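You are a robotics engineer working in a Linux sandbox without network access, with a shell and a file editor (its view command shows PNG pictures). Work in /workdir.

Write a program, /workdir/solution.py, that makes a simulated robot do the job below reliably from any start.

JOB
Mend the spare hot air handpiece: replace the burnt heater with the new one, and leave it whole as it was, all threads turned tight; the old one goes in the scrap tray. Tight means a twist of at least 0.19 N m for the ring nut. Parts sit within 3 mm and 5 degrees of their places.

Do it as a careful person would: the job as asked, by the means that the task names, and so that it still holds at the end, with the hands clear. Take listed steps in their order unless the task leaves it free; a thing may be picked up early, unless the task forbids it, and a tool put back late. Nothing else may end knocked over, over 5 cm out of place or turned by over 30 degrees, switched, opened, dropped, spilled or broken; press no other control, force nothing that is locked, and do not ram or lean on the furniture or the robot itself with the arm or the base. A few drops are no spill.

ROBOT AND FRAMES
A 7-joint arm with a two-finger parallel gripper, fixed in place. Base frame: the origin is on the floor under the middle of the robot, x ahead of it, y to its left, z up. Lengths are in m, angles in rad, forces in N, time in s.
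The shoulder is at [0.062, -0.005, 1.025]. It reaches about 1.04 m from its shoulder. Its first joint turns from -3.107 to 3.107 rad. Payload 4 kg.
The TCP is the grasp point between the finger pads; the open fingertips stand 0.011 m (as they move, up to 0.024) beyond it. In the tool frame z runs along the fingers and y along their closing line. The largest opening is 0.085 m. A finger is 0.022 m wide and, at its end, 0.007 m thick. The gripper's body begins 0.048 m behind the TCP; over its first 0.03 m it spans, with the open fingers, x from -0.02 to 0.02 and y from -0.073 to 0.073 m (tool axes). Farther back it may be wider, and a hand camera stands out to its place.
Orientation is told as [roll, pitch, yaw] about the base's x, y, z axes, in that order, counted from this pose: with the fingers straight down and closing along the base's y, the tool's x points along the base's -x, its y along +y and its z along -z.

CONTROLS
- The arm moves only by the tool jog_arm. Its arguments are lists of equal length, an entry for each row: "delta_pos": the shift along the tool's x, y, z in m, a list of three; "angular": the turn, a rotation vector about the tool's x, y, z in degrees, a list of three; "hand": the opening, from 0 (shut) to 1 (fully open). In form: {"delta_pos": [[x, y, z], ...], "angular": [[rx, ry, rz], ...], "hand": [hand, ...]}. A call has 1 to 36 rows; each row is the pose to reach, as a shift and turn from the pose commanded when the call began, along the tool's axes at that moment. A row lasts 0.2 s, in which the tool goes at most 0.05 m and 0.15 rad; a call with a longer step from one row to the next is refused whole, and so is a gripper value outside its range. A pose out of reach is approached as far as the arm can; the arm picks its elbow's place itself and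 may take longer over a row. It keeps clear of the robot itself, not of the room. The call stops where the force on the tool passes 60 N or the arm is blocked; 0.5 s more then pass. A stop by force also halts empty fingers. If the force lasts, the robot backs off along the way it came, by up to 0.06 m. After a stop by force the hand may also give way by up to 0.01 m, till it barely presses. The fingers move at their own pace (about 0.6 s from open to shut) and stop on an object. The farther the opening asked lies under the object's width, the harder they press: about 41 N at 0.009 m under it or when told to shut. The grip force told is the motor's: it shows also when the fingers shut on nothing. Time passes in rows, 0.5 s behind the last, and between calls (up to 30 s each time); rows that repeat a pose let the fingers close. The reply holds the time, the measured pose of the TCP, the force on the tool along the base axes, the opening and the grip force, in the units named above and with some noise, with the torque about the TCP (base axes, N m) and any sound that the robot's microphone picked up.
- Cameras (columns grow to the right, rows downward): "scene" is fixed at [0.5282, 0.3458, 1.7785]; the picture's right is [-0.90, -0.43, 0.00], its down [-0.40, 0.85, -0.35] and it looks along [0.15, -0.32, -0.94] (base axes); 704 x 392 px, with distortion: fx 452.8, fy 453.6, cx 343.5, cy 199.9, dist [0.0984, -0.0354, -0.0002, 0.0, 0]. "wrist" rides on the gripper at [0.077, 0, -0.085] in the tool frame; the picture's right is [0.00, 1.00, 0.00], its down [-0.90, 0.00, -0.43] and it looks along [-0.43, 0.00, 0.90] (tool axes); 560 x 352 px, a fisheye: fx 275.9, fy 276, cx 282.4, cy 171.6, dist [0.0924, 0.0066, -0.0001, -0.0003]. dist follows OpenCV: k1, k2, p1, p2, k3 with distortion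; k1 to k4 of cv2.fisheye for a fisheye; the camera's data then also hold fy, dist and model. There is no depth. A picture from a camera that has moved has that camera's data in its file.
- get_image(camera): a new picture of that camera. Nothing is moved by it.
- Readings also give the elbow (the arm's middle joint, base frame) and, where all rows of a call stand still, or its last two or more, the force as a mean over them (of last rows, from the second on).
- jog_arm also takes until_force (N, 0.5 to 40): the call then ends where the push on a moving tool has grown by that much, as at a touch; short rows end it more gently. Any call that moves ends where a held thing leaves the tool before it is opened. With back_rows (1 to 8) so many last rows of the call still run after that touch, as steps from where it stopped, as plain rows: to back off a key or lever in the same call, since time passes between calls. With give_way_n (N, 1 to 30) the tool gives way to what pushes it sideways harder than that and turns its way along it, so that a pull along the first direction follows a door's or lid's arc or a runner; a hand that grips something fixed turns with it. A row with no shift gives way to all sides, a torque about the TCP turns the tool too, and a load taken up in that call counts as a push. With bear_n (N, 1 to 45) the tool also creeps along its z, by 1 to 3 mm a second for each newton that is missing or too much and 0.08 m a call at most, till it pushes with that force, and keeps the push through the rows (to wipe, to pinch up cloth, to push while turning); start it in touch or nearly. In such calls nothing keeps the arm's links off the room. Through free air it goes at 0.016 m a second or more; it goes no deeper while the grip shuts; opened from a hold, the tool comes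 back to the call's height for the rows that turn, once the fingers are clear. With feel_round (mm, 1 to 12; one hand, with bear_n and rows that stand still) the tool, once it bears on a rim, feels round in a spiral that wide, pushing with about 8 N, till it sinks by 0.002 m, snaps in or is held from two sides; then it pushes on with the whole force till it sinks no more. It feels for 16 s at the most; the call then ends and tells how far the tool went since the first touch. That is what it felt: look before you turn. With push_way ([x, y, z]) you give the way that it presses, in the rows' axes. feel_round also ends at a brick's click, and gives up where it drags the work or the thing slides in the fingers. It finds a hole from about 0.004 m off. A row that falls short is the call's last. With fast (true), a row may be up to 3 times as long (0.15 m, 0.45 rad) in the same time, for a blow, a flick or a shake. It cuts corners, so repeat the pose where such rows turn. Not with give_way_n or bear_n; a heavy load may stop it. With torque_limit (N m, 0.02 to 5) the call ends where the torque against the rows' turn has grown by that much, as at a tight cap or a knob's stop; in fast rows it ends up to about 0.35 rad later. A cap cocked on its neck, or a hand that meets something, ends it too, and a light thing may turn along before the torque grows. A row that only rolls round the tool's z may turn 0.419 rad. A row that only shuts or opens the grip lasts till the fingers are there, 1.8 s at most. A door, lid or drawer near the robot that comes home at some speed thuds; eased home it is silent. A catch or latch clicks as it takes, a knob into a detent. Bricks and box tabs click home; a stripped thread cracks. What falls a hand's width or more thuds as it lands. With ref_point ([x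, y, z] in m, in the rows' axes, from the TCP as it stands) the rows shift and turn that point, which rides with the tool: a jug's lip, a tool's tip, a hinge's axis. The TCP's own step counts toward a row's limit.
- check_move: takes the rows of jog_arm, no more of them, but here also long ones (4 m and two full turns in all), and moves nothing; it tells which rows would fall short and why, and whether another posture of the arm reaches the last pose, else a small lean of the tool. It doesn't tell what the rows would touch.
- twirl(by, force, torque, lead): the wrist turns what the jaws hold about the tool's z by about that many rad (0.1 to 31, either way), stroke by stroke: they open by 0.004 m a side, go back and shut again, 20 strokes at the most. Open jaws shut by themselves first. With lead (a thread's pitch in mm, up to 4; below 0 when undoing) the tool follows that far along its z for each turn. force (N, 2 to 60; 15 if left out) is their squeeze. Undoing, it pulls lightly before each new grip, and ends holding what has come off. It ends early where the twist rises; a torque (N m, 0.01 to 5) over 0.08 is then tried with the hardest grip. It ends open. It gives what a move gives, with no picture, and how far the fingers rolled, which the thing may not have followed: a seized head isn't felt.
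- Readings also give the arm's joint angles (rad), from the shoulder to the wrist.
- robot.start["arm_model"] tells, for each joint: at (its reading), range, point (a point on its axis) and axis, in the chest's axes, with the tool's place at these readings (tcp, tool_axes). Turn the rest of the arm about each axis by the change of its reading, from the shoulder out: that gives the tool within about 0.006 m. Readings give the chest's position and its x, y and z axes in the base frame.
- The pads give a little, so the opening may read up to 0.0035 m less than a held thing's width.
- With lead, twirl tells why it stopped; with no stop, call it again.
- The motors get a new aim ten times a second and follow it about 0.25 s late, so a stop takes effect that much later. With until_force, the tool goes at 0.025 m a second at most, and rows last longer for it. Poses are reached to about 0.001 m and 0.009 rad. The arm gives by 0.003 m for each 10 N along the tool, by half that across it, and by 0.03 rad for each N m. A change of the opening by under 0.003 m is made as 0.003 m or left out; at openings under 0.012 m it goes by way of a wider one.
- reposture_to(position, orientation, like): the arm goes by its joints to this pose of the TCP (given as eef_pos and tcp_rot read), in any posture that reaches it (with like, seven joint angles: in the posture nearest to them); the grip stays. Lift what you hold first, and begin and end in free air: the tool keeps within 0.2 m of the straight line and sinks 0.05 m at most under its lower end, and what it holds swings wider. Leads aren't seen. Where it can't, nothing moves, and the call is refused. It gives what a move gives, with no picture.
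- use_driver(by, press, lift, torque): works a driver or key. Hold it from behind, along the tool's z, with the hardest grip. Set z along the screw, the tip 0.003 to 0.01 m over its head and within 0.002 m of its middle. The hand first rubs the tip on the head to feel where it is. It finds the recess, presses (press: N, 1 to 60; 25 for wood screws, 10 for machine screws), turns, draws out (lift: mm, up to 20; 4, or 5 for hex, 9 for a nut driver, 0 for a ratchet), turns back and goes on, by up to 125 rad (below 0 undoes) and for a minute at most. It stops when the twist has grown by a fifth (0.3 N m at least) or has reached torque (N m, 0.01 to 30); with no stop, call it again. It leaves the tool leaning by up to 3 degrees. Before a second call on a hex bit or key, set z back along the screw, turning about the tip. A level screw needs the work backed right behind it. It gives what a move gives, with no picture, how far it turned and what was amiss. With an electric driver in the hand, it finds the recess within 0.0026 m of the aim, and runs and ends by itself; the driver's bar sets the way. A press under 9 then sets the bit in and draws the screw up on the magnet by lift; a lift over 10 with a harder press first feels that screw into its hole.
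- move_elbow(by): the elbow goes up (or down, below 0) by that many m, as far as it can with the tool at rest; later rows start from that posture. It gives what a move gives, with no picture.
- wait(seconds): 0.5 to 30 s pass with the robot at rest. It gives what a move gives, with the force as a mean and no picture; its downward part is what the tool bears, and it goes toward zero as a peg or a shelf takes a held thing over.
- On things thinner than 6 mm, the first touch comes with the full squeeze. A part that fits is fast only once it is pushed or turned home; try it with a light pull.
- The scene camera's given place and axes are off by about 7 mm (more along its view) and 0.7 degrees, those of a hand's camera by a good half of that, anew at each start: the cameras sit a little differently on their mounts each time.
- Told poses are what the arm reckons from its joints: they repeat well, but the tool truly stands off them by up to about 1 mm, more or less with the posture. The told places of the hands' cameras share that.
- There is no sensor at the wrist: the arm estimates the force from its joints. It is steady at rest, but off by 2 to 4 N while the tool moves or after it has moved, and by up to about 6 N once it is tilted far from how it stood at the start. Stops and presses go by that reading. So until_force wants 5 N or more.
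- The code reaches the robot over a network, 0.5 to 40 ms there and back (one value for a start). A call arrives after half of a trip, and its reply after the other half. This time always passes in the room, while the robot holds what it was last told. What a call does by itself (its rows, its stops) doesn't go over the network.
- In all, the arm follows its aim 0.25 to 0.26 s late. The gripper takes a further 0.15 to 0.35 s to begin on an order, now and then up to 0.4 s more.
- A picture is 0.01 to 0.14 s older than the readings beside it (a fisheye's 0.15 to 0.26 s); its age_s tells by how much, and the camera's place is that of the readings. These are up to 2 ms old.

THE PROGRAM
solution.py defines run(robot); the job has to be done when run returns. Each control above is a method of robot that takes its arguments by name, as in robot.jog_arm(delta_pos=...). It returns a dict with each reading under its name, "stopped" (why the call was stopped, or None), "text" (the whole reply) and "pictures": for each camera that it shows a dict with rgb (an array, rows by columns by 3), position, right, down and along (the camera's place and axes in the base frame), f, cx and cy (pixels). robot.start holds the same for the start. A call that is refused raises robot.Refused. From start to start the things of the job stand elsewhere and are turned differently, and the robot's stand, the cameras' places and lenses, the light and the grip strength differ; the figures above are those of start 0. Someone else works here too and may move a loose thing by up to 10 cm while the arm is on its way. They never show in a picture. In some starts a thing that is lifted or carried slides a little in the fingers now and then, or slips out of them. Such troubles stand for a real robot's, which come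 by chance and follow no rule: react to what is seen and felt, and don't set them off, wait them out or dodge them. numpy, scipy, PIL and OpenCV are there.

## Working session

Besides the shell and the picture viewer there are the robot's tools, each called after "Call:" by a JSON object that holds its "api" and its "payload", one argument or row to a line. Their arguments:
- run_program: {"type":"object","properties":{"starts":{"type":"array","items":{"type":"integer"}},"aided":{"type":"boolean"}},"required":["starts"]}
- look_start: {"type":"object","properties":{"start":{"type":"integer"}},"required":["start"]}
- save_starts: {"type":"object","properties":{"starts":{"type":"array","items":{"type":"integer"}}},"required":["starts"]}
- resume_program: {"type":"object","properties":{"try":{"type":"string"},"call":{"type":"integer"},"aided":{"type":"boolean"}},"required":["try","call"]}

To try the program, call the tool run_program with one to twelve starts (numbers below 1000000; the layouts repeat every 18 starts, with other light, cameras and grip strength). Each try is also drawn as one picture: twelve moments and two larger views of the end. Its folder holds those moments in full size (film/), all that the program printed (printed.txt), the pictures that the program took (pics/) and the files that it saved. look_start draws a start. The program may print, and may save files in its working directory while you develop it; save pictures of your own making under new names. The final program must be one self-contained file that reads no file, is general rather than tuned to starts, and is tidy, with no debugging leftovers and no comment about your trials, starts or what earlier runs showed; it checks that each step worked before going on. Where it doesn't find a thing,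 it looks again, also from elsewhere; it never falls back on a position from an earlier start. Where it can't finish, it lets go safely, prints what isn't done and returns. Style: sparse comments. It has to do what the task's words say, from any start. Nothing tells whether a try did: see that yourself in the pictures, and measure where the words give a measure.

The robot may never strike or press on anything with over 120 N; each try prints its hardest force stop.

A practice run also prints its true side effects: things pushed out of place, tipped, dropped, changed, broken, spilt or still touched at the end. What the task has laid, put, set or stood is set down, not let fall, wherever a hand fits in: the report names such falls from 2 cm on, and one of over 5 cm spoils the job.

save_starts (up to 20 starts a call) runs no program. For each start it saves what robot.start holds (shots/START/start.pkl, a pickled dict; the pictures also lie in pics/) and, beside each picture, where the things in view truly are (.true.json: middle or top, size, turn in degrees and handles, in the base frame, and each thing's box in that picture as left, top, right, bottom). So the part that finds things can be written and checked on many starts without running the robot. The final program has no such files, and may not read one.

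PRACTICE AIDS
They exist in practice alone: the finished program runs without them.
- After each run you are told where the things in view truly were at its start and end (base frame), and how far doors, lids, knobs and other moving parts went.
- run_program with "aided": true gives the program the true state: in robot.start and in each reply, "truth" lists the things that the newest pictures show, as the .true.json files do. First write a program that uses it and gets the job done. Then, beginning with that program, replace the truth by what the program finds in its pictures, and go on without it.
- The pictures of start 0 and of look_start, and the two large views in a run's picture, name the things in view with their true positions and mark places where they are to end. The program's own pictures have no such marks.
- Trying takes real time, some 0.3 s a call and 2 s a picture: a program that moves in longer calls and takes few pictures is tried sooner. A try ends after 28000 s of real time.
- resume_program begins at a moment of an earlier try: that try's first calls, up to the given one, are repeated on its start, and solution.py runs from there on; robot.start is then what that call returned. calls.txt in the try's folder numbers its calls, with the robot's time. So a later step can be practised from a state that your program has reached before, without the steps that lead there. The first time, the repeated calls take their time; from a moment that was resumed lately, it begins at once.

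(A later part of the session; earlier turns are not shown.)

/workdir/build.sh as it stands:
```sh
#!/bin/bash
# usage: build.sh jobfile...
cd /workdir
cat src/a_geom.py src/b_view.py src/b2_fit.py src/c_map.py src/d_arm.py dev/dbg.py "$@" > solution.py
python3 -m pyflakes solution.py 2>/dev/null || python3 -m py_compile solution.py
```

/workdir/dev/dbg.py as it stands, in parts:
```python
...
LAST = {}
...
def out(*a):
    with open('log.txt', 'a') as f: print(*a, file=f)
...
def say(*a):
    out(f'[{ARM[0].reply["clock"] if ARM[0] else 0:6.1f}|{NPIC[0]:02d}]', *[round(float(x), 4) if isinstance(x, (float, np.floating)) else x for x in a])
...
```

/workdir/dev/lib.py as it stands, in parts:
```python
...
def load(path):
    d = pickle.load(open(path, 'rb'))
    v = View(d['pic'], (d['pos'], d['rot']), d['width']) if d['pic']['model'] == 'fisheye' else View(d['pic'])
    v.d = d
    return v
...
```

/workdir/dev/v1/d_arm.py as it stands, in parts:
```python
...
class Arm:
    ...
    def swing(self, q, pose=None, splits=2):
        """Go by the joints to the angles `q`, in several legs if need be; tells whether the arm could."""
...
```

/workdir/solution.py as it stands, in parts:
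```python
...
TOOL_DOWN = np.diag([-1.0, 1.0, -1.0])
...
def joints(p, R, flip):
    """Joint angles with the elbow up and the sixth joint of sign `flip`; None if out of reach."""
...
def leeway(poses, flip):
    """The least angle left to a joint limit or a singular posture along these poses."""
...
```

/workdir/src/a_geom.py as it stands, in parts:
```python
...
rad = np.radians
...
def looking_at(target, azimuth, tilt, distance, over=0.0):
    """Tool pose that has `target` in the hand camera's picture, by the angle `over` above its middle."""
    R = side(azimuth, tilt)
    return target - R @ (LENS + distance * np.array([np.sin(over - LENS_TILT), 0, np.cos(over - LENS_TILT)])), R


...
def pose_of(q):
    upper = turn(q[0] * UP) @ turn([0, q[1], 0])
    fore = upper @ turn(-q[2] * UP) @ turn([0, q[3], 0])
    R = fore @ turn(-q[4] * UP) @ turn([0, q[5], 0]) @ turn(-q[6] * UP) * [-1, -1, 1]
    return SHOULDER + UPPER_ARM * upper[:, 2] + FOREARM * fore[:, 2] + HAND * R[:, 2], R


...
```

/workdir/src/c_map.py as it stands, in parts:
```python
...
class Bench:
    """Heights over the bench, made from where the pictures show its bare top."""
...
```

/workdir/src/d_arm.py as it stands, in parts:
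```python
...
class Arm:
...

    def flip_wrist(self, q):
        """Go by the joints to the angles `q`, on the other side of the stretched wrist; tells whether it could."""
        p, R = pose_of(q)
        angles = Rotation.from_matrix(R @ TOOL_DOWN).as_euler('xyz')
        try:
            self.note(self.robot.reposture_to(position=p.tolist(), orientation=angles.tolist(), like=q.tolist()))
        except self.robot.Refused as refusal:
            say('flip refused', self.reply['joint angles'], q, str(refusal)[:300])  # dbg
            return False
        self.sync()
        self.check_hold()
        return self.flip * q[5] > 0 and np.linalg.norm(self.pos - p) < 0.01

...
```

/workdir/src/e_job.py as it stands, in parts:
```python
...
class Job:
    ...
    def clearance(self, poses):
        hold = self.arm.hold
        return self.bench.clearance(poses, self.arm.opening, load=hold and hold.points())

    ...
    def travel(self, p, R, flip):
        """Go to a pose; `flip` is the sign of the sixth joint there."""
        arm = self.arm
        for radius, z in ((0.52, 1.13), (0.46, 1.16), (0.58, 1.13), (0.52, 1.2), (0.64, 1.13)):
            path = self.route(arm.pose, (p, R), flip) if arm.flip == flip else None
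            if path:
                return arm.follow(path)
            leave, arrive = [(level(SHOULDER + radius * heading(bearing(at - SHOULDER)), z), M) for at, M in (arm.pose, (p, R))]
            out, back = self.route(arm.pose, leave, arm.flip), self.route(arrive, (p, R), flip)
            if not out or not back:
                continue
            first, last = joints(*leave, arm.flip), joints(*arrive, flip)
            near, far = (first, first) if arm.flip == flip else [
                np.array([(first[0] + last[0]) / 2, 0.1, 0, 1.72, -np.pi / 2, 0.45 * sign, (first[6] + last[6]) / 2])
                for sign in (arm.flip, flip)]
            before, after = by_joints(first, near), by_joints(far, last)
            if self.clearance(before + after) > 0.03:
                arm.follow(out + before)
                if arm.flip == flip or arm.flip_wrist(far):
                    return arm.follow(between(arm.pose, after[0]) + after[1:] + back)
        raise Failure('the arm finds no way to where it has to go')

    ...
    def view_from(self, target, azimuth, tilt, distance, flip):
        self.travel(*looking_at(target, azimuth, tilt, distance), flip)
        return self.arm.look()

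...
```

```bash
cd /workdir && sed -n 305,330p src/e_job.py; cat dev/mock.py dev/dbg.py
```

```text
                return azimuth
        return None

    def free_places(self, need):
        """Places with `need` of room round them, out of the way of the work; the best first."""
        bench, way = self.bench, heading(self.work)
        room = bench.room()
        places = []
        for xy in self.middle[:2] + np.mgrid[-0.3:0.301:0.02, -0.3:0.301:0.02].reshape(2, -1).T:
            spot, cell = level(xy, BENCH), bench.grid.index(xy)
            offset = spot - self.middle
            from_hand = np.linalg.norm(offset - way * np.clip(offset @ way, 0, 0.45))
            from_heater = apart(spot, self.heater.middle) if self.heater else 1.0
            if room[cell] > need and bench.from_edge[cell] > 0.05:
                places.append((min(room[cell], 0.07) + min(bench.from_edge[cell], 0.11) + 0.6 * min(from_heater, 0.2)
                               - 0.45 * np.linalg.norm(offset) - (min(from_hand, from_heater) < 0.115), spot))
        return [spot for _, spot in sorted(places, key=lambda place: -place[0])]

    def let_go(self):
        arm = self.arm
        width, arm.hold = arm.hold.part.width, None
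        arm.fingers(width + 0.006, 0.06)
        arm.move(*stand_off(arm.pose), step=0.02)

    def park(self):
        """Stand the held part on the bench."""
import sys, pickle, json, glob, os, traceback, time
os.environ['OMP_NUM_THREADS']='1'
os.chdir('/workdir/tmp')
src=open('/workdir/solution.py').read()
def trial(args):
    n, seed = args
    G={}; exec(src, G); globals().update({k:v for k,v in G.items() if not k.startswith('__')})
    log=[]; G['out']=lambda *a: log.append(' '.join(map(str,a))); G['SAVE']=lambda *a: None
    rng=np.random.default_rng(seed)
    start=pickle.load(open(f'/workdir/shots/{n}/start.pkl','rb'))
    T={t['name']:t for t in json.load(open(glob.glob(f'/workdir/shots/{n}/**/*scene.true.json',recursive=True)[0]))['things']}
    class Robot:
        class Refused(Exception): pass
        def __init__(s):
            s.start=start; s.p=np.array(start['eef_pos']); s.R=Rotation.from_euler('xyz',start['tcp_rot']).as_matrix()@TOOL_DOWN
            s.part=None; s.flip=1; s.w=0.085; s.t=0; s.least=9; s.flips=0
        def reply(s,text=''):
            q=joints(s.p,s.R,s.flip)
            return dict(eef_pos=s.p.tolist(),tcp_rot=Rotation.from_matrix(s.R@TOOL_DOWN).as_euler('xyz').tolist(),grip_width=s.w,grip_force=27,stopped=None,text=text,clock=s.t,force=[0,0,0],moment=[0,0,0],pictures=start['pictures'],**{'joint angles':[0,0,0,0,0,s.flip,0]})
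        def jog_arm(s,delta_pos,angular,hand,**k):
            assert 1<=len(hand)<=36
            p0,R0=s.p,s.R
            for d,a,h in zip(delta_pos,angular,hand):
                p,R=p0+R0@d,R0@turn(rad(a))
                assert np.linalg.norm(p-s.p)<0.05 and np.linalg.norm(rotvec(R@s.R.T))<0.15,'step'
                s.least=min(s.least,leeway([(s.p,s.R),(p,R)],s.flip))
                s.p,s.R=p,R; s.t+=0.2
            s.t+=0.5
            f=[x.function for x in inspect.stack()[:7]]
            s.w=hand[-1]*0.085
            if any('nut' in x for x in f): s.w=max(s.w,0.042)
            elif s.w<0.018: s.w=s.part.width-0.0006
            return s.reply('heard: snap' if 'press_heater' in f else 'heard: pop' if 'draw_off' in f and s.part is HEATER else '')
        def reposture_to(s,position,orientation,like):
            s.p=np.array(position); s.R=Rotation.from_euler('xyz',orientation).as_matrix()@TOOL_DOWN; s.flip=np.sign(like[5]); s.t+=2; s.flips+=1
            return s.reply()
        def wait(s,seconds): s.t+=1; return s.reply()
        def get_image(s,camera): return s.reply()
    r=Robot(); job=Job(r); arm=job.arm
    scene=View(start['pictures']['scene']); mid=level(next(T[k] for k in ('ring nut','steel barrel','air nozzle','heat guard') if k in T)['centre'],BENCH)
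    H=np.array(T['new heater']['centre']) if 'new heater' in T else mid+[0.1,0.1,0.009]
    tray=(level(T['scrap tray']['centre'],BENCH),rad(T['scrap tray']['yaw'])) if 'scrap tray' in T else (mid+[0.03,0.2,0],0.3)
    state={'h':Lying(level(H,0.749),sloping(rng.uniform(-np.pi,np.pi),RESTING),1.0)}
    fp=G['find_plate']; G['find_plate']=lambda v,g: fp([scene],g) if v[0].tool is None else (mid,0)
    G['fit_handpiece']=lambda *a:(mid,0,np.zeros(6),1); G['find_tray']=lambda *a: tray
    G['find_standing']=lambda v,part,foot,w:(foot,1); G['fit_heater']=lambda *a: state['h']
    Job.heater_in=lambda s,*a: state['h']; Job.nut_holds=lambda *a: True; Job.centre_on=lambda *a: None
    add=Bench.add; Bench.add=lambda s,v: add(s,v) if v.tool is None else None
    hg=Job.heater_grip; Job.heater_grip=lambda s,h,views=(),spoilt=(): hg(s,h,(),spoilt)
    la=Job.lay_aside
    def lay_aside(s): la(s); state['h']=Lying(s.heater.middle,sloping(bearing(s.heater.axis),RESTING),1.0); log.append('RELAY')
    Job.lay_aside=lay_aside
    co=Job.close_on
    def close_on(s,part,*a): r.part=part; return co(s,part,*a)
    Job.close_on=close_on
    def lower(s,z,force=5): s.move(s.p+(z+0.006-s.foot[2])*UP); return s.foot
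    Arm.lower=lower
    t=time.time()
    try: job.do(); res='ok'
    except Failure as e: res='FAIL '+str(e)
    except Exception: res=traceback.format_exc()[-900:]
    h=state['h']
    return f'{n} {seed} {res} t {r.t:.0f} cpu {time.time()-t:.0f} least {r.least:.2f} flips {r.flips} relay {log.count("RELAY")} r {np.hypot(*H[:2]):.2f} '+' '.join(l[11:60] for l in log if '] grip' in l)[:150]
if __name__=='__main__':
    from multiprocessing import Pool
    with Pool(2,maxtasksperchild=1) as p:
        for x in p.imap(trial,[(n,n+int(sys.argv[1])) for n in (map(int,sys.argv[2:]) if sys.argv[2:] else range(18))]): print(x,flush=True)


import pickle, inspect
np.set_printoptions(precision=4, suppress=True, linewidth=200)
TRUTH = {}
LAST = {}
NPIC = [0]
ARM = [None]
def out(*a):
    with open('log.txt', 'a') as f: print(*a, file=f)
def LOG(arm):
    ARM[0] = arm
    r = arm.reply
    for x in r['text'].split('\n'):
        k = x.split(':')[0]
        if k not in ('clock', 'eef_pos', 'tcp_rot', 'force', 'moment', 'grip_width', 'grip_force', 'joint angles', 'elbow', 'chest position', 'chest axes', 'mean force') and not x.startswith('joints allow') and 'as much as was asked' not in x and 'by the amount asked' not in x and x.strip():
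            out('   !!', r['clock'], x[:200], r['eef_pos'], r['grip_width'])
def SAVE(arm, reply, picture):
    TRUTH.clear(); TRUTH.update({t['name']: t for t in reply.get('truth') or []})
    NPIC[0] += 1
    name = inspect.stack()[2].function
    h = arm.hold
    pickle.dump({'pic': picture, 'pos': arm.pos, 'rot': arm.rot, 'truth': dict(TRUTH), 'mount': arm.mount, 'width': arm.width, 'clock': arm.reply['clock'], 'hold': h and (h.part.name, h.foot, h.axis)}, open(f'{NPIC[0]:02d}_{name}.pkl', 'wb'))
    mine = {'barrel': ('steel barrel', 'heat guard', 'ring nut', 'air nozzle'), 'sleeve': ('mica sleeve', 'air guide'), 'heater': ('new heater', 'burnt heater')}
    for n, t in TRUTH.items():
        if 'centre' not in t: continue
        c = np.array(t['centre'])
        if h and n in mine[h.part.name] and np.linalg.norm(c - arm.pos) < 0.09 and (n != 'new heater' or 'burnt heater' not in TRUTH or np.linalg.norm(c - arm.pos) < np.linalg.norm(TRUTH['burnt heater']['centre'] - arm.pos)):
            if n in ('steel barrel', 'mica sleeve', 'new heater', 'burnt heater'):
                e = arm.rot.T @ (c - arm.pos) - h.foot - h.axis * {'barrel': 0.051, 'sleeve': 0.0315, 'heater': 0.034}[h.part.name]
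                e = np.array([e @ h.axis, e[1], e @ np.cross(h.axis, [0, 1, 0])]) * 1000
                dt = t['tilt'] - np.degrees(np.arccos(np.clip((arm.rot @ h.axis)[2], -1, 1)))
                say('SLID' if np.abs(e).max() > 1.8 or abs(dt) > 1.2 else 'held', name, n, e.round(1), 'tilt', round(dt, 1), arm.width)
            LAST.pop(n, None)
            continue
        if n in LAST and np.linalg.norm(c - LAST[n][0]) > 0.007 and not any(n in v for k, v in mine.items() if k == LAST.get('held')):
            say('MOVED', n, LAST[n], c, t['tilt'])
        LAST[n] = (c, NPIC[0])
    LAST['held'] = h and h.part.name
def say(*a):
    out(f'[{ARM[0].reply["clock"] if ARM[0] else 0:6.1f}|{NPIC[0]:02d}]', *[round(float(x), 4) if isinstance(x, (float, np.floating)) else x for x in a])
def truth(*names):
    return '; '.join(f"{n} {t['centre']} {t['tilt']}" for n, t in TRUTH.items() if 'centre' in t and any(k in n for k in names) and n not in ('leaflet', 'heater stand', 'blue tape gun'))
```

```bash
cd /workdir && cat src/b_view.py src/b2_fit.py
```

```text
# ---------------------------------------------------------------- pictures

class View:
    """A picture with its camera. A hand camera's view also has the tool's pose."""

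    def __init__(self, picture, tool=None, opening=FULL_OPEN):
        self.rgb, self.tool = picture['rgb'], tool
        u, _, vt = np.linalg.svd(np.column_stack([picture['right'], picture['down'], picture['along']]))
        self.told = np.array(picture['position'], float), u @ vt
        self.p, self.R = self.told
        self.focal = np.array([picture['f'], picture['fy']])
        self.middle = np.array([picture['cx'], picture['cy']])
        self.dist, self.fisheye = np.array(picture['dist'], float), picture['model'] == 'fisheye'
        self.soft = cv2.GaussianBlur(self.rgb.astype(np.float32), (0, 0), 0.7)
        log = np.log(self.soft + 8)
        tint = np.dstack([log[..., 1] - log[..., 0], log[..., 1] - log[..., 2], log.mean(axis=2)])
        green = tint[(tint[..., 0] > 0.05) & (tint[..., 0] < 0.35) & (tint[..., 1] > 0.04) & (tint[..., 2] > 4)]
        if len(green) > 500:
            green = green[green[:, 0] > np.percentile(green[:, 0], 90) - 0.06]
            self.tint = tint - np.median(green, axis=0).astype(np.float32)
        else:
            self.tint = tint - np.float32([0.17, 0.17, 5.0])
        self.covered = np.zeros(self.rgb.shape[:2], np.float32)
        if tool is not None:
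            y, tip = opening / 2, finger_tip(opening) + 0.003
            for s in (-1, 1):
                corners = [(x, s * t, z) for x in (-0.015, 0.015) for t, z in
                           ((y - 0.003, tip), (y + 0.011, tip), (y - 0.003, -0.045), (y + 0.03, -0.03), (0.075, -0.05))]
                self.cover(np.array(corners) @ tool[1].T + tool[0])

    def remount(self, error):
        """Correct the told place of the camera by a shift and a turn in the tool's axes."""
        T = self.tool[1]
        self.p, self.R = self.told[0] + T @ error[:3], turn(T @ error[3:]) @ self.told[1]
        return self

    def project(self, points):
        Q = (points - self.p) @ self.R
        d, r = self.dist, np.hypot(Q[..., 0], Q[..., 1]) + 1e-12
        if self.fisheye:
            t = np.arctan2(r, Q[..., 2])
            s = np.minimum(t * t, 2)
            bent = t * (1 + s * (d[0] + s * (d[1] + s * (d[2] + s * d[3]))))
        else:
            t = r / np.maximum(Q[..., 2], 1e-3)
            s = np.minimum(t * t, 1.2)
            bent = t * (1 + s * (d[0] + s * (d[1] + s * d[4])))
        return Q[..., :2] * (bent / r)[..., None] * self.focal + self.middle

    def inside(self, uv, border=2):
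        h, w = self.rgb.shape[:2]
        return (uv[..., 0] > border) & (uv[..., 0] < w - 1 - border) & (uv[..., 1] > border) & (uv[..., 1] < h - 1 - border)

    def cover(self, corners):
        """Disregard what lies behind the convex body with these corners."""
        cv2.fillConvexPoly(self.covered, cv2.convexHull(np.int32(self.project(corners))), 1.0)

    def hidden(self, uv):
        return sample(self.covered, uv) > 0.01

    def colour(self, name):
        """How well each pixel has the named colour, 0 to 1. Tints are counted from the bench's."""
        a, b, light = self.tint[..., 0], self.tint[..., 1], self.tint[..., 2]
        over = {
            'bench': lambda: [(0.08 - abs(a)) / 0.02, (0.11 - abs(b)) / 0.03, (light + 1.1) / 0.2],
            'orange': lambda: [(-0.42 - a) / 0.1, (-0.62 * a - b) / 0.1],
            'yellow': lambda: [(b - 0.36) / 0.1, (a + 0.47) / 0.05, (light + 0.9) / 0.2],
            'white': lambda: [(-0.07 - a) / 0.03, (a + 0.3) / 0.05, (0.14 - b) / 0.05, (b + 0.16) / 0.04,
                              (light + 0.7) / 0.3],
            'gold': lambda: [(b - 0.22) / 0.15, (-0.14 - a) / 0.08],
            'blue': lambda: [(-0.36 - b) / 0.1, (a - 0.03) / 0.08],
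            'pink': lambda: [(-0.24 - a) / 0.05, (-0.04 - b) / 0.05, (light + 0.3) / 0.2],
            'tan': lambda: [(-0.17 - a) / 0.05, (a + 0.42) / 0.05, (b - 0.08) / 0.06, (0.5 - b) / 0.08],
        }[name]()
        return np.clip(0.5 + 0.5 * np.min(over, axis=0), 0, 1).astype(np.float32)


def sample(image, uv):
    """The image's values at pixel places of any shape; 0 outside it."""
    flat = uv.reshape(-1, 2).astype(np.float32)
    rows = np.resize(flat, (-(-len(flat) // 1024), 1024, 2))
    values = cv2.remap(image, rows, None, cv2.INTER_LINEAR).reshape((-1,) + image.shape[2:])
    return values[:len(flat)].reshape(uv.shape[:-1] + image.shape[2:])


class Grid:
    """Level cells round a point of the bench."""

    def __init__(self, middle, half, cell):
        self.cell, self.n = cell, 2 * int(half / cell) + 1
        self.corner = np.asarray(middle[:2], float) - cell * (self.n // 2)
        self.xy = self.corner + cell * np.stack(np.mgrid[:self.n, :self.n], axis=-1)

    def points(self, z):
        return np.dstack([self.xy, np.full((self.n, self.n), z)])

    def index(self, points):
        ij = np.clip(np.rint((np.asarray(points)[..., :2] - self.corner) / self.cell).astype(int), 0, self.n - 1)
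        return ij[..., 0], ij[..., 1]

    def plan(self, view, colour, z):
        return sample(view.colour(colour) * (1 - view.covered), view.project(self.points(z)))

    def seen(self, view, z):
        return sample(1 - view.covered, view.project(self.points(z)))

    def box(self, length, width, angle, half):
        n = int(half / self.cell)
        x, y = np.mgrid[-n:n + 1, -n:n + 1] * self.cell
        u, v = x * np.cos(angle) + y * np.sin(angle), y * np.cos(angle) - x * np.sin(angle)
        return np.clip(0.5 + np.minimum(length / 2 - abs(u), width / 2 - abs(v)) / self.cell, 0, 1).astype(np.float32)

    def find_box(self, plan, length, width, rim, angles):
        """Score, middle and angle of the rectangle that is best filled and best clear round about."""
        best, half = (-1.0, None, 0.0), np.hypot(length, width) / 2 + 1.5 * rim
        for angle in angles:
            inner = self.box(length, width, angle, half)
            band = self.box(length + 2 * rim, width + 2 * rim, angle, half) - inner
            score = cv2.filter2D(plan, -1, inner / inner.sum() - band / band.sum(), borderType=cv2.BORDER_CONSTANT)
            at = np.unravel_index(np.argmax(score), score.shape)
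            if score[at] > best[0]:
                best = (float(score[at]), level(self.xy[at], BENCH), angle)
        return best


PLATE, PLATE_Z = (0.1105, 0.1005), 0.7495
TRAY = (0.14, 0.10)


def find_plate(views, grid):
    plan = np.max([grid.plan(v, 'orange', PLATE_Z) for v in views], axis=0)
    score, middle, angle = grid.find_box(plan, *PLATE, 0.015, rad(np.arange(0, 180, 4)))
    return (middle, angle) if score > 0.35 else None


def find_tray(views, grid):
    plan = np.max([grid.plan(v, 'yellow', BENCH + 0.022) for v in views], axis=0)
    plan += 0.3 * (1 - np.max([grid.seen(v, BENCH + 0.022) for v in views], axis=0))
    score, middle, angle = grid.find_box(plan, *TRAY, 0.015, rad(np.arange(0, 180, 4)))
    return (middle, angle) if score > 0.5 else None


def white_rods(view, grid, allowed, count=3):
    """Middles and directions (either way round) of the white rods that show best on the bench."""
    plan = grid.plan(view, 'white', BENCH + 0.009)
    angles, scores = rad(np.arange(0, 180, 10)), []
    for angle in angles:
        inner = grid.box(0.06, 0.013, angle, 0.06)
        band = grid.box(0.1, 0.04, angle, 0.06) - grid.box(0.082, 0.024, angle, 0.06)
        scores.append(cv2.filter2D(plan, -1, inner / inner.sum() - 1.5 * band / band.sum(), borderType=cv2.BORDER_CONSTANT))
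    score, rods = np.max(scores, axis=0) * allowed, []
    while len(rods) < count and score.max() > 0.3:
        at = np.unravel_index(np.argmax(score), score.shape)
        rods.append((level(grid.xy[at], BENCH + 0.009), angles[np.argmax([s[at] for s in scores])]))
        score[np.linalg.norm(grid.xy - grid.xy[at], axis=-1) < 0.04] = 0
    return rods


# ---------------------------------------------------------------- fitting outlines

def signal(view, name):
    r, g, b = np.moveaxis(view.soft, 2, 0)
    if name == 'white':
        red, yellow = -view.tint[..., 0], view.tint[..., 1]
        return 200 * np.clip(np.minimum(red, np.minimum(0.2 - 0.7 * (red - 0.25), 0.3 - 0.8 * yellow)), 0, 0.2)
    return {'red': r - g, 'blue': b - r, 'dark': -g}[name]


def plate_outline(view, middle, angle):
    """Points on the plate's outline, with the directions along it and away from it."""
    points, along, outward = [], [], []
    for k in range(4):
        n, t = heading(angle + k * np.pi / 2), heading(angle + (k + 1) * np.pi / 2)
        edge = middle + n * PLATE[k % 2] / 2
        facing = (view.told[0] - edge) @ n > 0
        for s in np.linspace(-0.04, 0.04, 15):
            points.append(level(edge + s * t, BENCH if facing else PLATE_Z))
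            along.append(t)
            outward.append(n)
    return np.array(points), np.array(along), np.array(outward)


def rod_outline(view, origin, axis, start, end, radius, count=8):
    """The same for the two flanks of a round rod, from `start` to `end` along its axis."""
    middles = origin + np.linspace(start, end, count)[:, None] * axis
    sight = view.p - origin - axis * ((view.p - origin) @ axis)
    sine = radius / np.linalg.norm(sight)
    flanks = [sine * unit(sight) + s * np.sqrt(1 - sine ** 2) * unit(np.cross(axis, sight)) for s in (-1, 1)]
    return (np.vstack([middles + radius * f for f in flanks]), np.tile(axis, (2 * count, 1)),
            np.repeat(flanks, count, axis=0))


def find_edges(view, image, outline, reach, least):
    """Where `image` falls most steeply across an outline: places, normals, and which of them count."""
    points, along, outward = outline
    uv = view.project(points)
    t = view.project(points + 1e-4 * along) - uv
    n = np.column_stack([t[:, 1], -t[:, 0]]) / np.linalg.norm(t, axis=1)[:, None]
    n *= np.sign(np.sum(n * (view.project(points + 1e-4 * outward) - uv), axis=1))[:, None]
    steps = np.arange(-reach - 3, reach + 3.01, 0.25)
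    places = uv[:, None] + steps[None, :, None] * n[:, None]
    fall = -ndimage.gaussian_filter1d(sample(image, places), 4, axis=1, order=1, mode='nearest')[:, 11:-11] * 4
    rows, k = np.arange(len(uv)), np.clip(fall.argmax(axis=1), 1, fall.shape[1] - 2)
    a, b, c = fall[rows, k - 1], fall[rows, k], fall[rows, k + 1]
    good = (b > least) & (b >= a) & (b >= c) & view.inside(places[:, 0]) & view.inside(places[:, -1])
    offset = steps[11:-11][k] + 0.125 * np.clip((a - c) / np.minimum(a - 2 * b + c, -1e-6), -1, 1)
    return uv + offset[:, None] * n, n, good & ~view.hidden(uv)


def fit(guess, outlines, prior, reaches):
    """Fit parameters to the edges. `outlines(x)` lists (view, image, outline, least contrast); `prior(x)` gives
    further residuals. Gives the parameters and, for each outline, the share of its points that agree."""
    x = np.array(guess, float)
    for reach in reaches:
        edges = [find_edges(view, image, outline, reach, least) for view, image, outline, least in outlines(x)]

        def misses(x):
            return [np.sum((view.project(outline[0]) - uv) * n, axis=1)
                    for (view, _, outline, _), (uv, n, _) in zip(outlines(x), edges)]

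        def residuals(x):
            soft = 0.4 + 0.15 * reach
            near = np.concatenate([m[good] for m, (_, _, good) in zip(misses(x), edges)]) / soft
            return np.concatenate([soft * np.sign(near) * np.sqrt(np.log1p(near ** 2)), prior(x)])

        x = least_squares(residuals, x, x_scale=1e-3, diff_step=None, max_nfev=8, method='trf').x
    return x, np.array([np.mean(good & (abs(m) < 1)) for m, (_, _, good) in zip(misses(x), edges)])


def handpiece_outlines(view, images, middle, angle):
    found = [(view, images['red'], plate_outline(view, middle, angle), 5)]
    if view.told[0][2] > 1.08:
        return found
    foot = level(middle, 0)
    return found + [(view, images['blue'], rod_outline(view, foot, UP, 0.840, 0.856, 0.0212), 5),
                    (view, images['dark'], rod_outline(view, foot, UP, 0.866, 0.892, 0.0186), 5),
                    (view, images['dark'], rod_outline(view, foot, UP, 0.795, 0.820, 0.0182), 3)]


def fit_handpiece(views, middle, angles, doubt):
    """The handpiece's axis and turn, the hand camera's error on its mount, and how well they agree."""
    images = [{name: signal(view, name) for name in ('red', 'blue', 'dark')} for view in views]

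    def outlines(x):
        return [outline for view, image in zip(views, images)
                for outline in handpiece_outlines(view.remount(x[3:]), image, level(x[:2], BENCH), x[2])]

    def prior(x):
        return np.r_[(x[:2] - middle[:2]) / doubt, x[3:] / [0.004, 0.004, 0.008, 0.01, 0.01, 0.01]]

    x, shares = max((fit(np.r_[middle[:2], angle, np.zeros(6)], outlines, prior, (18, 12, 7, 3, 2))
                     for angle in angles), key=lambda found: found[1].mean())
    return level(x[:2], BENCH), x[2], x[3:], shares.mean()


def end_outline(view, middle, away, radius, count=7):
    """The outline of a rod's end, which faces `away`."""
    sight = view.p - middle
    far = unit(sight - away * (sight @ away)) * (-1 if sight @ away > 0 else 1)
    spokes = np.array([turn(away * a) @ far for a in np.linspace(-0.7, 0.7, count)])
    return middle + radius * spokes, np.cross(away, spokes), np.tile(away, (count, 1))


# middle: of its length; axis: from the brass pin to the top; agreement: with the pictures, 0 to 1.
Lying = namedtuple('Lying', 'middle axis agreement')
RESTING = rad(-2.8)


def sloping(angle, slope):
    return np.cos(slope) * heading(angle) + np.sin(slope) * UP


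def fit_heater(views, middle, axis, flat=True, reaches=(6, 4, 2)):
    images = [signal(view, 'white') for view in views]

    def outlines(x):
        d = sloping(*x[3:])
        tip = x[:3] - d * HEATER.length / 2
        return [(view, image, outline, 2) for view, image in zip(views, images) for outline in (
            rod_outline(view, tip, d, 0.027, 0.06, 0.0073, 12), rod_outline(view, tip, d, 0.0072, 0.0085, 0.0107, 2),
            end_outline(view, tip + d * HEATER.length, d, 0.008), end_outline(view, tip + d * 0.0062, -d, 0.0107))]

    def prior(x):
        return np.array([(x[2] - BENCH - 0.009) / 0.0002, (x[4] - RESTING) / 0.004]) / (1 if flat else 50)

    x, shares = fit(np.r_[middle, bearing(axis), np.arcsin(axis[2])], outlines, prior, reaches)
    return Lying(x[:3], sloping(*x[3:]), shares.mean())


def brass(view, heater):
    """How clearly the pin shows at its end of the heater."""
    across = unit(np.cross(heater.axis, UP))
    pin = np.array([[heater.middle - s * heater.axis + t * across for t in np.arange(-0.005, 0.0051, 0.001)]
                    for s in np.arange(0.028, 0.046, 0.001)])
    return ndimage.uniform_filter(sample(view.colour('gold'), view.project(pin)), 3).max()


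def find_heater(view, grid, allowed):
    found = []
    for middle, angle in white_rods(view, grid, allowed):
        for turned in (0, np.pi):
            axis = sloping(angle + turned, RESTING)
            heater = max((fit_heater([view], middle + shift * heading(angle), axis) for shift in (-0.004, 0.004)),
                         key=lambda fitted: fitted.agreement)
            found.append((heater.agreement + 0.3 * brass(view, heater), heater))
    score, heater = max(found, key=lambda pair: pair[0], default=(0, None))
    return heater if score > 0.7 else None


def marks(part, towards):
    """Colours with the points, from the foot of a standing part, that should and should not show them."""
    def ring(radius, heights, angles):
        return [radius * heading(towards + rad(a)) + z * UP for z in heights for a in angles]

    if part is BARREL:
        return [('blue', ring(0.021, (0.003, 0.012, 0.02), (-60, -30, 0, 30, 60)),
                 ring(0.025, (0.008, 0.016), (-90, 90)) + ring(0.024, (0,), (-30, 0, 30)) + ring(0.0186, (0.04,), (0,)))]
    return [('tan', ring(0.0105, (0.004, 0.02, 0.036), (-45, 0, 45)),
             ring(0.0135, (0.01, 0.03), (-90, 90)) + ring(0.0135, (0,), (-30, 0, 30))),
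            ('pink', ring(0.0083, (0.072,), range(0, 360, 45)), ring(0.0125, (0.072,), range(90, 271, 30)))]


def find_standing(view, part, near, within):
    """The foot of the barrel or sleeve that stands about `near`, and how well it shows."""
    colours = {name: view.colour(name) * (1 - view.covered) for name, _, _ in marks(part, 0)}
    foot = near
    for grid in (lambda: Grid(near, within, 0.002), lambda: Grid(foot, 0.006, 0.0004)):
        feet = grid().points(near[2]).reshape(-1, 1, 3)
        score = np.mean([sample(colours[name], view.project(feet + on)).mean(axis=1)
                         - sample(colours[name], view.project(feet + off)).mean(axis=1)
                         for name, on, off in marks(part, bearing(view.p - foot))], axis=0)
        foot = feet[score > score.max() - 0.04, 0]
        foot = foot[np.linalg.norm(foot - feet[score.argmax()], axis=1) < 0.01].mean(axis=0)
    return foot, score.max()
```

```bash
cd /workdir && ./build.sh src/e_job.py && cat > dev/t_tr.py <<'EOF'
import sys,pickle,os
os.chdir('/workdir/tmp')
exec(open('/workdir/solution.py').read())
for n in range(36):
    s=pickle.load(open(f'/workdir/shots/{n}/start.pkl','rb'))
    p=np.array(s['eef_pos']); R=Rotation.from_euler('xyz',s['tcp_rot']).as_matrix()@TOOL_DOWN
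    print(n,p,np.array(s['tcp_rot']),np.array(s['joint angles']),joints(p,R,1),leeway([(p,R)],1))
EOF
python3 dev/t_tr.py | head -20
```

```text
0 [0.3925 0.2393 1.1023] [0.    0.    0.002] [ 0.325  0.257 -0.4    1.403  0.099  1.503  2.426] [ 0.6238  0.2304  0.      1.4132 -0.      1.498   2.5198] 0.38023229956309024
1 [ 0.3924 -0.2403  1.1026] [0.    0.    0.002] [-0.321  0.234  0.407  1.422 -0.093  1.504 -2.416] [-0.6259  0.2315  0.      1.4108 -0.      1.4993 -2.5136] 0.3863535652575809
2 [0.2806 0.2491 1.1427] [-0.002  0.002  0.   ] [ 0.833  0.045 -0.01   1.503  0.     1.595  2.299] [ 0.8458  0.0459  0.      1.5032 -0.0002  1.5954  2.2957] 0.404619785023677
3 [ 0.403  -0.2214  1.1239] [0. 0. 0.] [-0.201  0.232  0.503  1.365 -0.112  1.573 -2.449] [-0.5732  0.2249  0.      1.3516 -0.      1.5651 -2.5684] 0.33159923791734736
4 [0.3628 0.0993 1.1695] [ 0.     0.    -0.001] [ 2.103 -0.347  1.318  1.477  0.34   1.745  2.402] [ 0.3169  0.0143  0.      1.4505 -0.      1.6767  2.8237] 0.07629538082943332
5 [ 0.3759 -0.0269  1.1363] [-0.002 -0.002  0.   ] [ 1.792 -0.508  1.215  1.592  0.482  1.723  2.597] [-0.0832  0.0047  0.      1.5661  0.0018  1.5686 -3.0584] -0.15843148682297636
6 [0.366  0.2529 1.195 ] [0. 0. 0.] [ 0.665  0.216 -0.03   1.134  0.007  1.791  2.449] [ 0.6907  0.2159  0.      1.1354 -0.      1.7903  2.4509] 0.20968092078375555
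7 [ 0.3751 -0.0337  1.1401] [ 0.    -0.002  0.   ] [ 1.791 -0.529  1.199  1.58   0.499  1.747  2.592] [-0.1068  0.0045  0.      1.5542 -0.0002  1.5809 -3.0348] -0.1348417200390637
8 [ 0.3735 -0.0462  1.1944] [0. 0. 0.] [-2.169 -0.435 -1.276  1.34  -0.442  1.902 -2.372] [-0.1463  0.0188  0.      1.3659 -0.      1.7569 -2.9953] -0.09527736558476319
9 [ 0.3474 -0.1449  1.1947] [0. 0. 0.] [-0.122  0.023  0.363  1.363 -0.009  1.758 -2.658] [-0.467   0.0308  0.      1.3525 -0.      1.7583 -2.6746] 0.2253896658511385
10 [0.41   0.0993 1.1024] [-0.002 -0.003 -0.002] [-0.707  0.499 -1.559  1.522  0.503  1.606  2.311] [0.2788 0.1196 0.     1.5496 0.0028 1.47   2.8605] 0.039477111458183334
11 [ 0.3404 -0.2919  1.1706] [0.    0.002 0.   ] [-0.695  0.223  0.155  1.206 -0.033  1.717 -2.299] [-0.8044  0.2253  0.      1.2021  0.0015  1.7156 -2.337 ] 0.2843980308480698
12 [0.3603 0.1079 1.1766] [0. 0. 0.] [ 2.136 -0.34   1.326  1.452  0.337  1.765  2.386] [ 0.3449  0.0173  0.      1.4247 -0.      1.6995  2.7967] 0.10334961826783573
13 [ 0.3675 -0.0804  1.1677] [0.    0.    0.002] [-2.248 -0.445 -1.278  1.433 -0.438  1.82  -2.257] [-0.2557  0.0119  0.      1.4588 -0.      1.6709 -2.8839] 0.016145667561848764
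14 [ 0.2569 -0.275   1.1322] [0. 0. 0.] [-0.906  0.054  0.051  1.527 -0.003  1.56  -2.185] [-0.9494  0.0567  0.      1.525  -0.      1.5599 -2.1922] 0.440094677313996
15 [ 0.4096 -0.2089  1.1651] [0.    0.    0.002] [-0.291  0.229  0.347  1.223 -0.079  1.702 -2.522] [-0.5386  0.2287  0.      1.2154 -0.      1.6976 -2.601 ] 0.2990160936170998
16 [ 0.371  -0.0674  1.1683] [-0.002 -0.002  0.001] [-2.203 -0.445 -1.274  1.431 -0.44   1.82  -2.299] [-0.2119  0.0112  0.      1.4575  0.0015  1.6705 -2.9285] -0.028509996580788677
17 [ 0.4118 -0.2044  1.1239] [0. 0. 0.] [-0.19   0.227  0.452  1.368 -0.098  1.569 -2.51 ] [-0.5263  0.2216  0.      1.3559 -0.      1.5641 -2.6153] 0.28474801977102304
18 [ 0.2666 -0.2652  1.1946] [0.    0.    0.001] [-0.508  0.059  0.447  1.326 -0.026  1.761 -2.192] [-0.909   0.0652  0.      1.3162 -0.      1.7602 -2.2316] 0.23980056603539146
19 [0.3358 0.1689 1.1797] [ 0.     0.    -0.002] [ 0.485  0.031 -0.063  1.401  0.002  1.71   2.592] [ 0.5495  0.0286  0.      1.4031 -0.      1.7098  2.5901] 0.2901672779458755
```

```bash
cd /workdir && ls dev/v1 runs | head -80; grep -n "def travel" -A48 dev/sol_020.py; grep -n "def survey" -A22 dev/sol_020.py
```

```text
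dev/v1:
a_geom.py
b2_fit.py
b_view.py
c_map.py
d_arm.py
e_job.py

runs:
002_start1
003_start0
004_start0
005_start2
006_start2
007_start2
008_start2
009_start2
010_start2
011_start2
012_start2
013_start2
014_start2
016_start0
016_start1
016_start10
016_start12
016_start14
016_start2
016_start4
016_start5
016_start8
016_start9
017_start1
017_start12
017_start14
017_start28
017_start5
017_start8
018_start2
019_start2
020_start1
020_start2
020_start4
020_start9
021_start2
022_start2
023_start2
715:    def travel(self, p, R, flip):
716-        arm = self.arm
717-        path = self.route(arm.pose, (p, R), flip) if arm.flip == flip else None
718-        if path:
719-            return arm.follow(path)
720-        for radius, z in ((0.52, 1.13), (0.46, 1.16), (0.58, 1.13), (0.52, 1.2), (0.64, 1.13)):
721-            leave, arrive = [(level(SHOULDER + radius * heading(bearing(q - SHOULDER)), z), M) for q, M in (arm.pose, (p, R))]
722-            out, back = self.route(arm.pose, leave, arm.flip), self.route(arrive, (p, R), flip)
723-            if not out or not back:
724-                continue
725-            sweep = [pose_of(q) for q in np.linspace(joints(*leave, arm.flip), joints(*arrive, flip), 30)]
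726-            if self.bench.clearance(sweep, arm.opening, load=self.hold and self.hold.points()) > 0.03:
727-                arm.follow(out)
728-                if arm.swing(joints(*arrive, flip), arrive):
729-                    return arm.follow(back)
730-        raise Failure('the arm finds no way to where it has to go')
731-
732-    def stand_off(self, pose, by=STAND_OFF):
733-        p, R = pose
734-        return p - by * unit(level(R[:, 2], 0)), R
735-
736-    # ------------------------------------------------------------ looking round
737-
738-    def view_from(self, target, azimuth, tilt, distance, flip):
739-        self.travel(*looking_at(target, azimuth, tilt, distance), flip)
740-        return self.arm.look()
741-
742-    def survey(self):
743-        arm = self.arm
744-        scene = View(arm.reply['pictures']['scene'])
745-        found = find_plate([scene], Grid([0.5, 0], 0.75, 0.005))
746-        if found is None:
747-            raise Failure('the handpiece is not to be seen')
748-        middle = found[0]
749-        az = bearing(middle - SHOULDER)
750-        out, left = heading(az), heading(az + np.pi / 2)
751-        self.bench = Bench(middle)
752-        self.bench.assume(middle)
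753-        views = [self.view_from(middle + 0.07 * left + 0.02 * out, az + np.pi, rad(25), 0.43, 1),
754-                 self.view_from(middle - 0.03 * left - 0.09 * out, az + rad(130), rad(5), 0.42, 1)]
755-        closer = find_plate(views, Grid(middle, 0.15, 0.002))
756-        if closer is None:
757-            raise Failure('the handpiece is not to be seen')
758-        self.map(scene, found[0], views, closer[0])
759-        views += [self.view_from(level(closer[0], z), az + rad(turned), rad(tilt), distance, -1)
760-                  for z, turned, tilt, distance in ((0.84, 125, 65, 0.26), (0.86, 105, 70, 0.19), (0.86, 150, 70, 0.19))]
761-        self.middle, self.angle, arm.mount, agreement = fit_handpiece(views, *closer)
762-        say('handpiece', self.middle, arm.mount, agreement, truth('nut', 'new heater', 'tray'))  # dbg
763-        if agreement < 0.55:
742:    def survey(self):
743-        arm = self.arm
744-        scene = View(arm.reply['pictures']['scene'])
745-        found = find_plate([scene], Grid([0.5, 0], 0.75, 0.005))
746-        if found is None:
747-            raise Failure('the handpiece is not to be seen')
748-        middle = found[0]
749-        az = bearing(middle - SHOULDER)
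750-        out, left = heading(az), heading(az + np.pi / 2)
751-        self.bench = Bench(middle)
752-        self.bench.assume(middle)
753-        views = [self.view_from(middle + 0.07 * left + 0.02 * out, az + np.pi, rad(25), 0.43, 1),
754-                 self.view_from(middle - 0.03 * left - 0.09 * out, az + rad(130), rad(5), 0.42, 1)]
755-        closer = find_plate(views, Grid(middle, 0.15, 0.002))
756-        if closer is None:
757-            raise Failure('the handpiece is not to be seen')
758-        self.map(scene, found[0], views, closer[0])
759-        views += [self.view_from(level(closer[0], z), az + rad(turned), rad(tilt), distance, -1)
760-                  for z, turned, tilt, distance in ((0.84, 125, 65, 0.26), (0.86, 105, 70, 0.19), (0.86, 150, 70, 0.19))]
761-        self.middle, self.angle, arm.mount, agreement = fit_handpiece(views, *closer)
762-        say('handpiece', self.middle, arm.mount, agreement, truth('nut', 'new heater', 'tray'))  # dbg
763-        if agreement < 0.55:
764-            raise Failure('the handpiece does not look as expected')
```

```bash
cd /workdir && grep -n "def swing" -A22 dev/sol_020.py; head -c 1500 runs/017_start5/calls.txt; echo; ls runs/017_start5; head -30 runs/017_start5/log.txt; head -30 runs/017_start8/log.txt
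```

```text
597:    def swing(self, q, pose=None, splits=2):
598-        """Go by the joints to the angles `q`, in several legs if need be; tells whether the arm could."""
599-        p, R = pose or pose_of(q)
600-        angles = Rotation.from_matrix(R @ TOOL_DOWN).as_euler('xyz')
601-        try:
602-            stopped = self.note(self.robot.reposture_to(position=p.tolist(), orientation=angles.tolist(), like=q.tolist()))
603-        except self.robot.Refused as refusal:
604-            say('swing refused', self.q, q, str(refusal)[:300])  # dbg
605-            half = max((self.q + share * (q - self.q) for share in (0.5, 0.42, 0.58, 0.35, 0.65)),
606-                       key=lambda angles: min(abs(angles[5]), 0.25))
607-            return splits > 0 and self.swing(half, None, splits - 1) and self.swing(q, (p, R), splits - 1)
608-        if stopped:
609-            raise Failure(f'a move was cut short: {stopped}')
610-        say('swing', p, (self.pos - p) * 1000, self.q, q)  # dbg
611-        self.p, self.R = p, R
612-        return self.q[5] * q[5] > 0
613-
614-    def settle(self, p, R, point=np.zeros(3), within=0.0002):
615-        """Bring `point`, given in the tool's axes, to `p`, by the measured pose."""
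616-        self.move(p - R @ point, R)
617-        for _ in range(4):
618-            error = p - self.pos - self.rot @ point
619-            twist = rotvec(R @ self.rot.T)
1 8.9 s reposture_to
2 9.0 s get_image
3 10.0 s wait
4 10.1 s get_image
5 12.2 s jog_arm
6 13.3 s wait
7 13.3 s get_image
8 22.7 s reposture_to
9 24.0 s jog_arm
10 24.1 s get_image
11 25.1 s wait
12 25.1 s get_image
13 26.1 s jog_arm
14 27.1 s wait
15 27.2 s get_image
16 28.3 s jog_arm
17 29.4 s wait
18 29.4 s get_image
19 31.4 s jog_arm
20 32.4 s wait
21 32.4 s get_image

01_xv0.pkl
02_v0.pkl
03_v1.pkl
04_xv2.pkl
05_v2.pkl
06_v3.pkl
07_v4.pkl
08_v5.pkl
calls.txt
film
film.png
pics
printed.txt
solution.pyhead: cannot open 'runs/017_start5/log.txt' for reading: No such file or directory
head: cannot open 'runs/017_start8/log.txt' for reading: No such file or directory
```

```bash
cd /workdir && python3 - <<'EOF'
import re
p='src/d_arm.py'; s=open(p).read()
s=s.replace('''    def flip_wrist(self, q):
        """Go by the joints to the angles `q`, on the other side of the stretched wrist; tells whether it could."""
        p, R = pose_of(q)
''','''    def swing(self, q):
        """Change to the posture with the joint angles `q`; tells whether the arm could."""
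        p, R = pose_of(q)
''').replace("say('flip refused'","say('swing refused'")
open(p,'w').write(s)
p='src/e_job.py'; s=open(p).read()
s=s.replace('arm.flip_wrist(far)','arm.swing(far)')
s=s.replace('''        self.bench = Bench(middle)
        views = [self.view_from(middle + 0.07 * left + 0.02 * out, az + np.pi, rad(25), 0.43, 1),
''','''        self.bench = Bench(middle)
        overview = middle + 0.07 * left + 0.02 * out, az + np.pi, rad(25), 0.43
        any(arm.swing(q) for q in (joints(*looking_at(*overview), 1), np.array([az, 0.2, 0, 1.4, 0, 1.3, 0])))
        views = [self.view_from(*overview, 1),
''')
open(p,'w').write(s)
p='dev/dbg.py'; s=open(p).read()
s=s.replace('''    r = arm.reply
''','''    r = arm.reply
    q = np.array(r['joint angles']); c = joints(arm.pos, arm.rot, arm.flip)
    if c is not None and np.abs(q - c).max() > LAST.get('dq', 0.25) + 0.1:
        LAST['dq'] = np.abs(q - c).max(); out('   posture', r['clock'], q, c)
''',1)
open(p,'w').write(s)
p='dev/mock.py'; s=open(p).read()
s=s.replace("**{'joint angles':[0,0,0,0,0,s.flip,0]}","**{'joint angles':[0,0,0,0,0,s.flip,0] if q is None else q}")
s=s.replace("except Failure as e: res='FAIL '+str(e)","except Failure as e: res='FAIL '+str(e)+' in '+'>'.join(f.name for f in traceback.extract_tb(e.__traceback__))")
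s=s.replace("import sys,","import warnings; warnings.simplefilter('ignore')\nimport sys,")
open(p,'w').write(s)
EOF
./build.sh src/e_job.py && time python3 dev/mock.py 0
```

```text
0 0 ok t 328 cpu 2 least 0.01 flips 4 relay 0 r 0.83  grip (95, -10, np.float64(0.0)) 0.027 0.041  grip (95, -10, np.float64(0.0)) 0.027 0.041
1 1 ok t 334 cpu 3 least 0.05 flips 4 relay 0 r 0.70  grip (85, 0, np.float64(0.0)) 0.027 0.041  grip (85, 0, np.float64(0.0)) 0.027 0.041
2 2 FAIL the arm finds no way to where it has to go in trial>do>fit_new_heater>lay_aside>lay_aside>travel t 194 cpu 2 least 0.05 flips 3 relay 0 r 0.67  grip (95, -15, np.float64(0.0)) 0.027 0.041  grip (95, -15, np.float64(0.0)) 0.027 0.041
3 3 ok t 332 cpu 2 least 0.05 flips 4 relay 0 r 0.65  grip (85, 0, np.float64(0.0)) 0.027 0.041  grip (85, 0, np.float64(0.0)) 0.027 0.041
4 4 ok t 345 cpu 2 least 0.05 flips 4 relay 0 r 0.52  grip (85, 0, np.float64(0.0)) 0.027 0.041  grip (85, 0, np.float64(0.0)) 0.027 0.041
5 5 ok t 319 cpu 2 least 0.01 flips 4 relay 0 r 0.80  grip (75, 0, np.float64(0.0)) 0.027 0.041  grip (75, 0, np.float64(0.0)) 0.027 0.041
6 6 ok t 333 cpu 2 least 0.05 flips 4 relay 0 r 0.50  grip (90, 0, np.float64(0.0)) 0.027 0.035  grip (90, 0, np.float64(0.0)) 0.027 0.035
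7 7 ok t 341 cpu 2 least 0.05 flips 4 relay 0 r 0.69  grip (85, 0, np.float64(0.0)) 0.027 0.041  grip (85, 0, np.float64(0.0)) 0.027 0.041
8 8 FAIL the hand cannot get at the new heater in trial>do>fit_new_heater>pick_heater>study_heater><lambda>>heater_grip t 179 cpu 2 least 0.05 flips 3 relay 0 r 0.61 
9 9 ok t 344 cpu 2 least 0.05 flips 4 relay 0 r 0.76  grip (90, 0, np.float64(0.0)) 0.027 0.041  grip (90, 0, np.float64(0.0)) 0.027 0.041
10 10 ok t 345 cpu 3 least 0.05 flips 4 relay 0 r 0.86  grip (80, 0, np.float64(0.0)) 0.027 0.047  grip (80, 0, np.float64(0.0)) 0.027 0.047
11 11 ok t 345 cpu 2 least 0.05 flips 4 relay 0 r 0.51  grip (85, 0, np.float64(0.0)) 0.027 0.041  grip (85, 0, np.float64(0.0)) 0.027 0.041
12 12 ok t 329 cpu 2 least 0.06 flips 4 relay 0 r 0.57  grip (85, 0, np.float64(0.0)) 0.027 0.041  grip (85, 0, np.float64(0.0)) 0.027 0.041
13 13 ok t 342 cpu 3 least -0.01 flips 4 relay 1 r 0.74  grip (110, -10, np.float64(0.0)) 0.027 0.041  grip (110, -10, np.float64(0.0)) 0.027 0.041  grip (85, 0, np.float64(0.0)) 0.027 0.035  grip (85, 0, n
14 14 ok t 366 cpu 3 least -0.03 flips 4 relay 1 r 0.70  grip (95, 15, np.float64(0.0)) 0.027 0.035  grip (95, 15, np.float64(0.0)) 0.027 0.035  grip (85, 0, np.float64(0.0)) 0.027 0.041  grip (85, 0, np.fl
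15 15 ok t 320 cpu 2 least 0.06 flips 4 relay 0 r 0.74  grip (85, 0, np.float64(0.0)) 0.027 0.041  grip (85, 0, np.float64(0.0)) 0.027 0.041
16 16 ok t 363 cpu 3 least 0.05 flips 4 relay 1 r 0.81  grip (100, 0, np.float64(0.0)) 0.027 0.041  grip (100, 0, np.float64(0.0)) 0.027 0.041  grip (90, 0, np.float64(0.0)) 0.027 0.035  grip (90, 0, np.fl
17 17 ok t 316 cpu 2 least 0.06 flips 4 relay 0 r 0.66  grip (85, 0, np.float64(0.0)) 0.027 0.041  grip (85, 0, np.float64(0.0)) 0.027 0.041
real	0m25.930s
user	0m48.151s
sys	0m1.722s
```

```bash
cd /workdir && cat > /tmp/patch_dbg.py <<'EOF'
import re
s=open('/workdir/solution.py').read()
s=s.replace("            if not out or not back:\n","            print('via',radius,z,bool(out),bool(back),joints(*arm.pose,arm.flip),joints(*leave,arm.flip),arm.p,self.clearance([arm.pose]),joints(p,R,flip))\n            if not out or not back:\n")
open('/workdir/solution.py','w').write(s)
EOF
python3 /tmp/patch_dbg.py && python3 dev/mock.py 0 2 | tail -8; ./build.sh src/e_job.py
```

```text
via 0.52 1.13 True True [-0.2595  0.4966  0.      1.2167  0.0599  1.364  -0.748 ] [-0.2587  0.4617  0.      0.9924  0.0588  1.6227 -0.7334] [ 0.5692 -0.1539  1.042 ] 0.23884523648634426 [ 0.6618  0.7935  0.      1.7202 -1.9697 -1.319   0.6401]
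via 0.52 1.13 True True [ 0.4999  1.0306  0.      1.759  -1.5903 -1.485   0.3533] [ 0.556   0.5416  0.      1.8433 -1.6632 -1.538   0.7562] [ 0.6227 -0.044   0.9193] -0.009212655257773811 [ 0.2117  0.7988  0.      1.3218 -0.0489  0.8908 -2.8292]
via 0.52 1.13 False True [ 0.0494  1.226   0.      0.4767  0.0465  1.6987 -1.5295] [ 0.0535  0.8185  0.      0.3736  0.0561  2.2089 -1.5059] [0.6882 0.0168 0.8271] 0.008318644158020755 [-0.4885  0.7123  0.      1.566  -0.0166  0.8995  2.8069]
via 0.46 1.16 False True [ 0.0494  1.226   0.      0.4767  0.0465  1.6987 -1.5295] [ 0.0565  0.5982  0.      0.6953  0.0516  2.1078 -1.5159] [0.6882 0.0168 0.8271] 0.008318644158020755 [-0.4885  0.7123  0.      1.566  -0.0166  0.8995  2.8069]
via 0.58 1.13 False True [ 0.0494  1.226   0.      0.4767  0.0465  1.6987 -1.5295] None [0.6882 0.0168 0.8271] 0.008318644158020755 [-0.4885  0.7123  0.      1.566  -0.0166  0.8995  2.8069]
via 0.52 1.2 False False [ 0.0494  1.226   0.      0.4767  0.0465  1.6987 -1.5295] None [0.6882 0.0168 0.8271] 0.008318644158020755 [-0.4885  0.7123  0.      1.566  -0.0166  0.8995  2.8069]
via 0.64 1.13 False False [ 0.0494  1.226   0.      0.4767  0.0465  1.6987 -1.5295] None [0.6882 0.0168 0.8271] 0.008318644158020755 [-0.4885  0.7123  0.      1.566  -0.0166  0.8995  2.8069]
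2 2 FAIL the arm finds no way to where it has to go in trial>do>fit_new_heater>lay_aside>lay_aside>travel t 194 cpu 2 least 0.05 flips 3 relay 0 r 0.67  grip (95, -15, np.float64(0.0)) 0.027 0.041  grip (95, -15, np.float64(0.0)) 0.027 0.041
```

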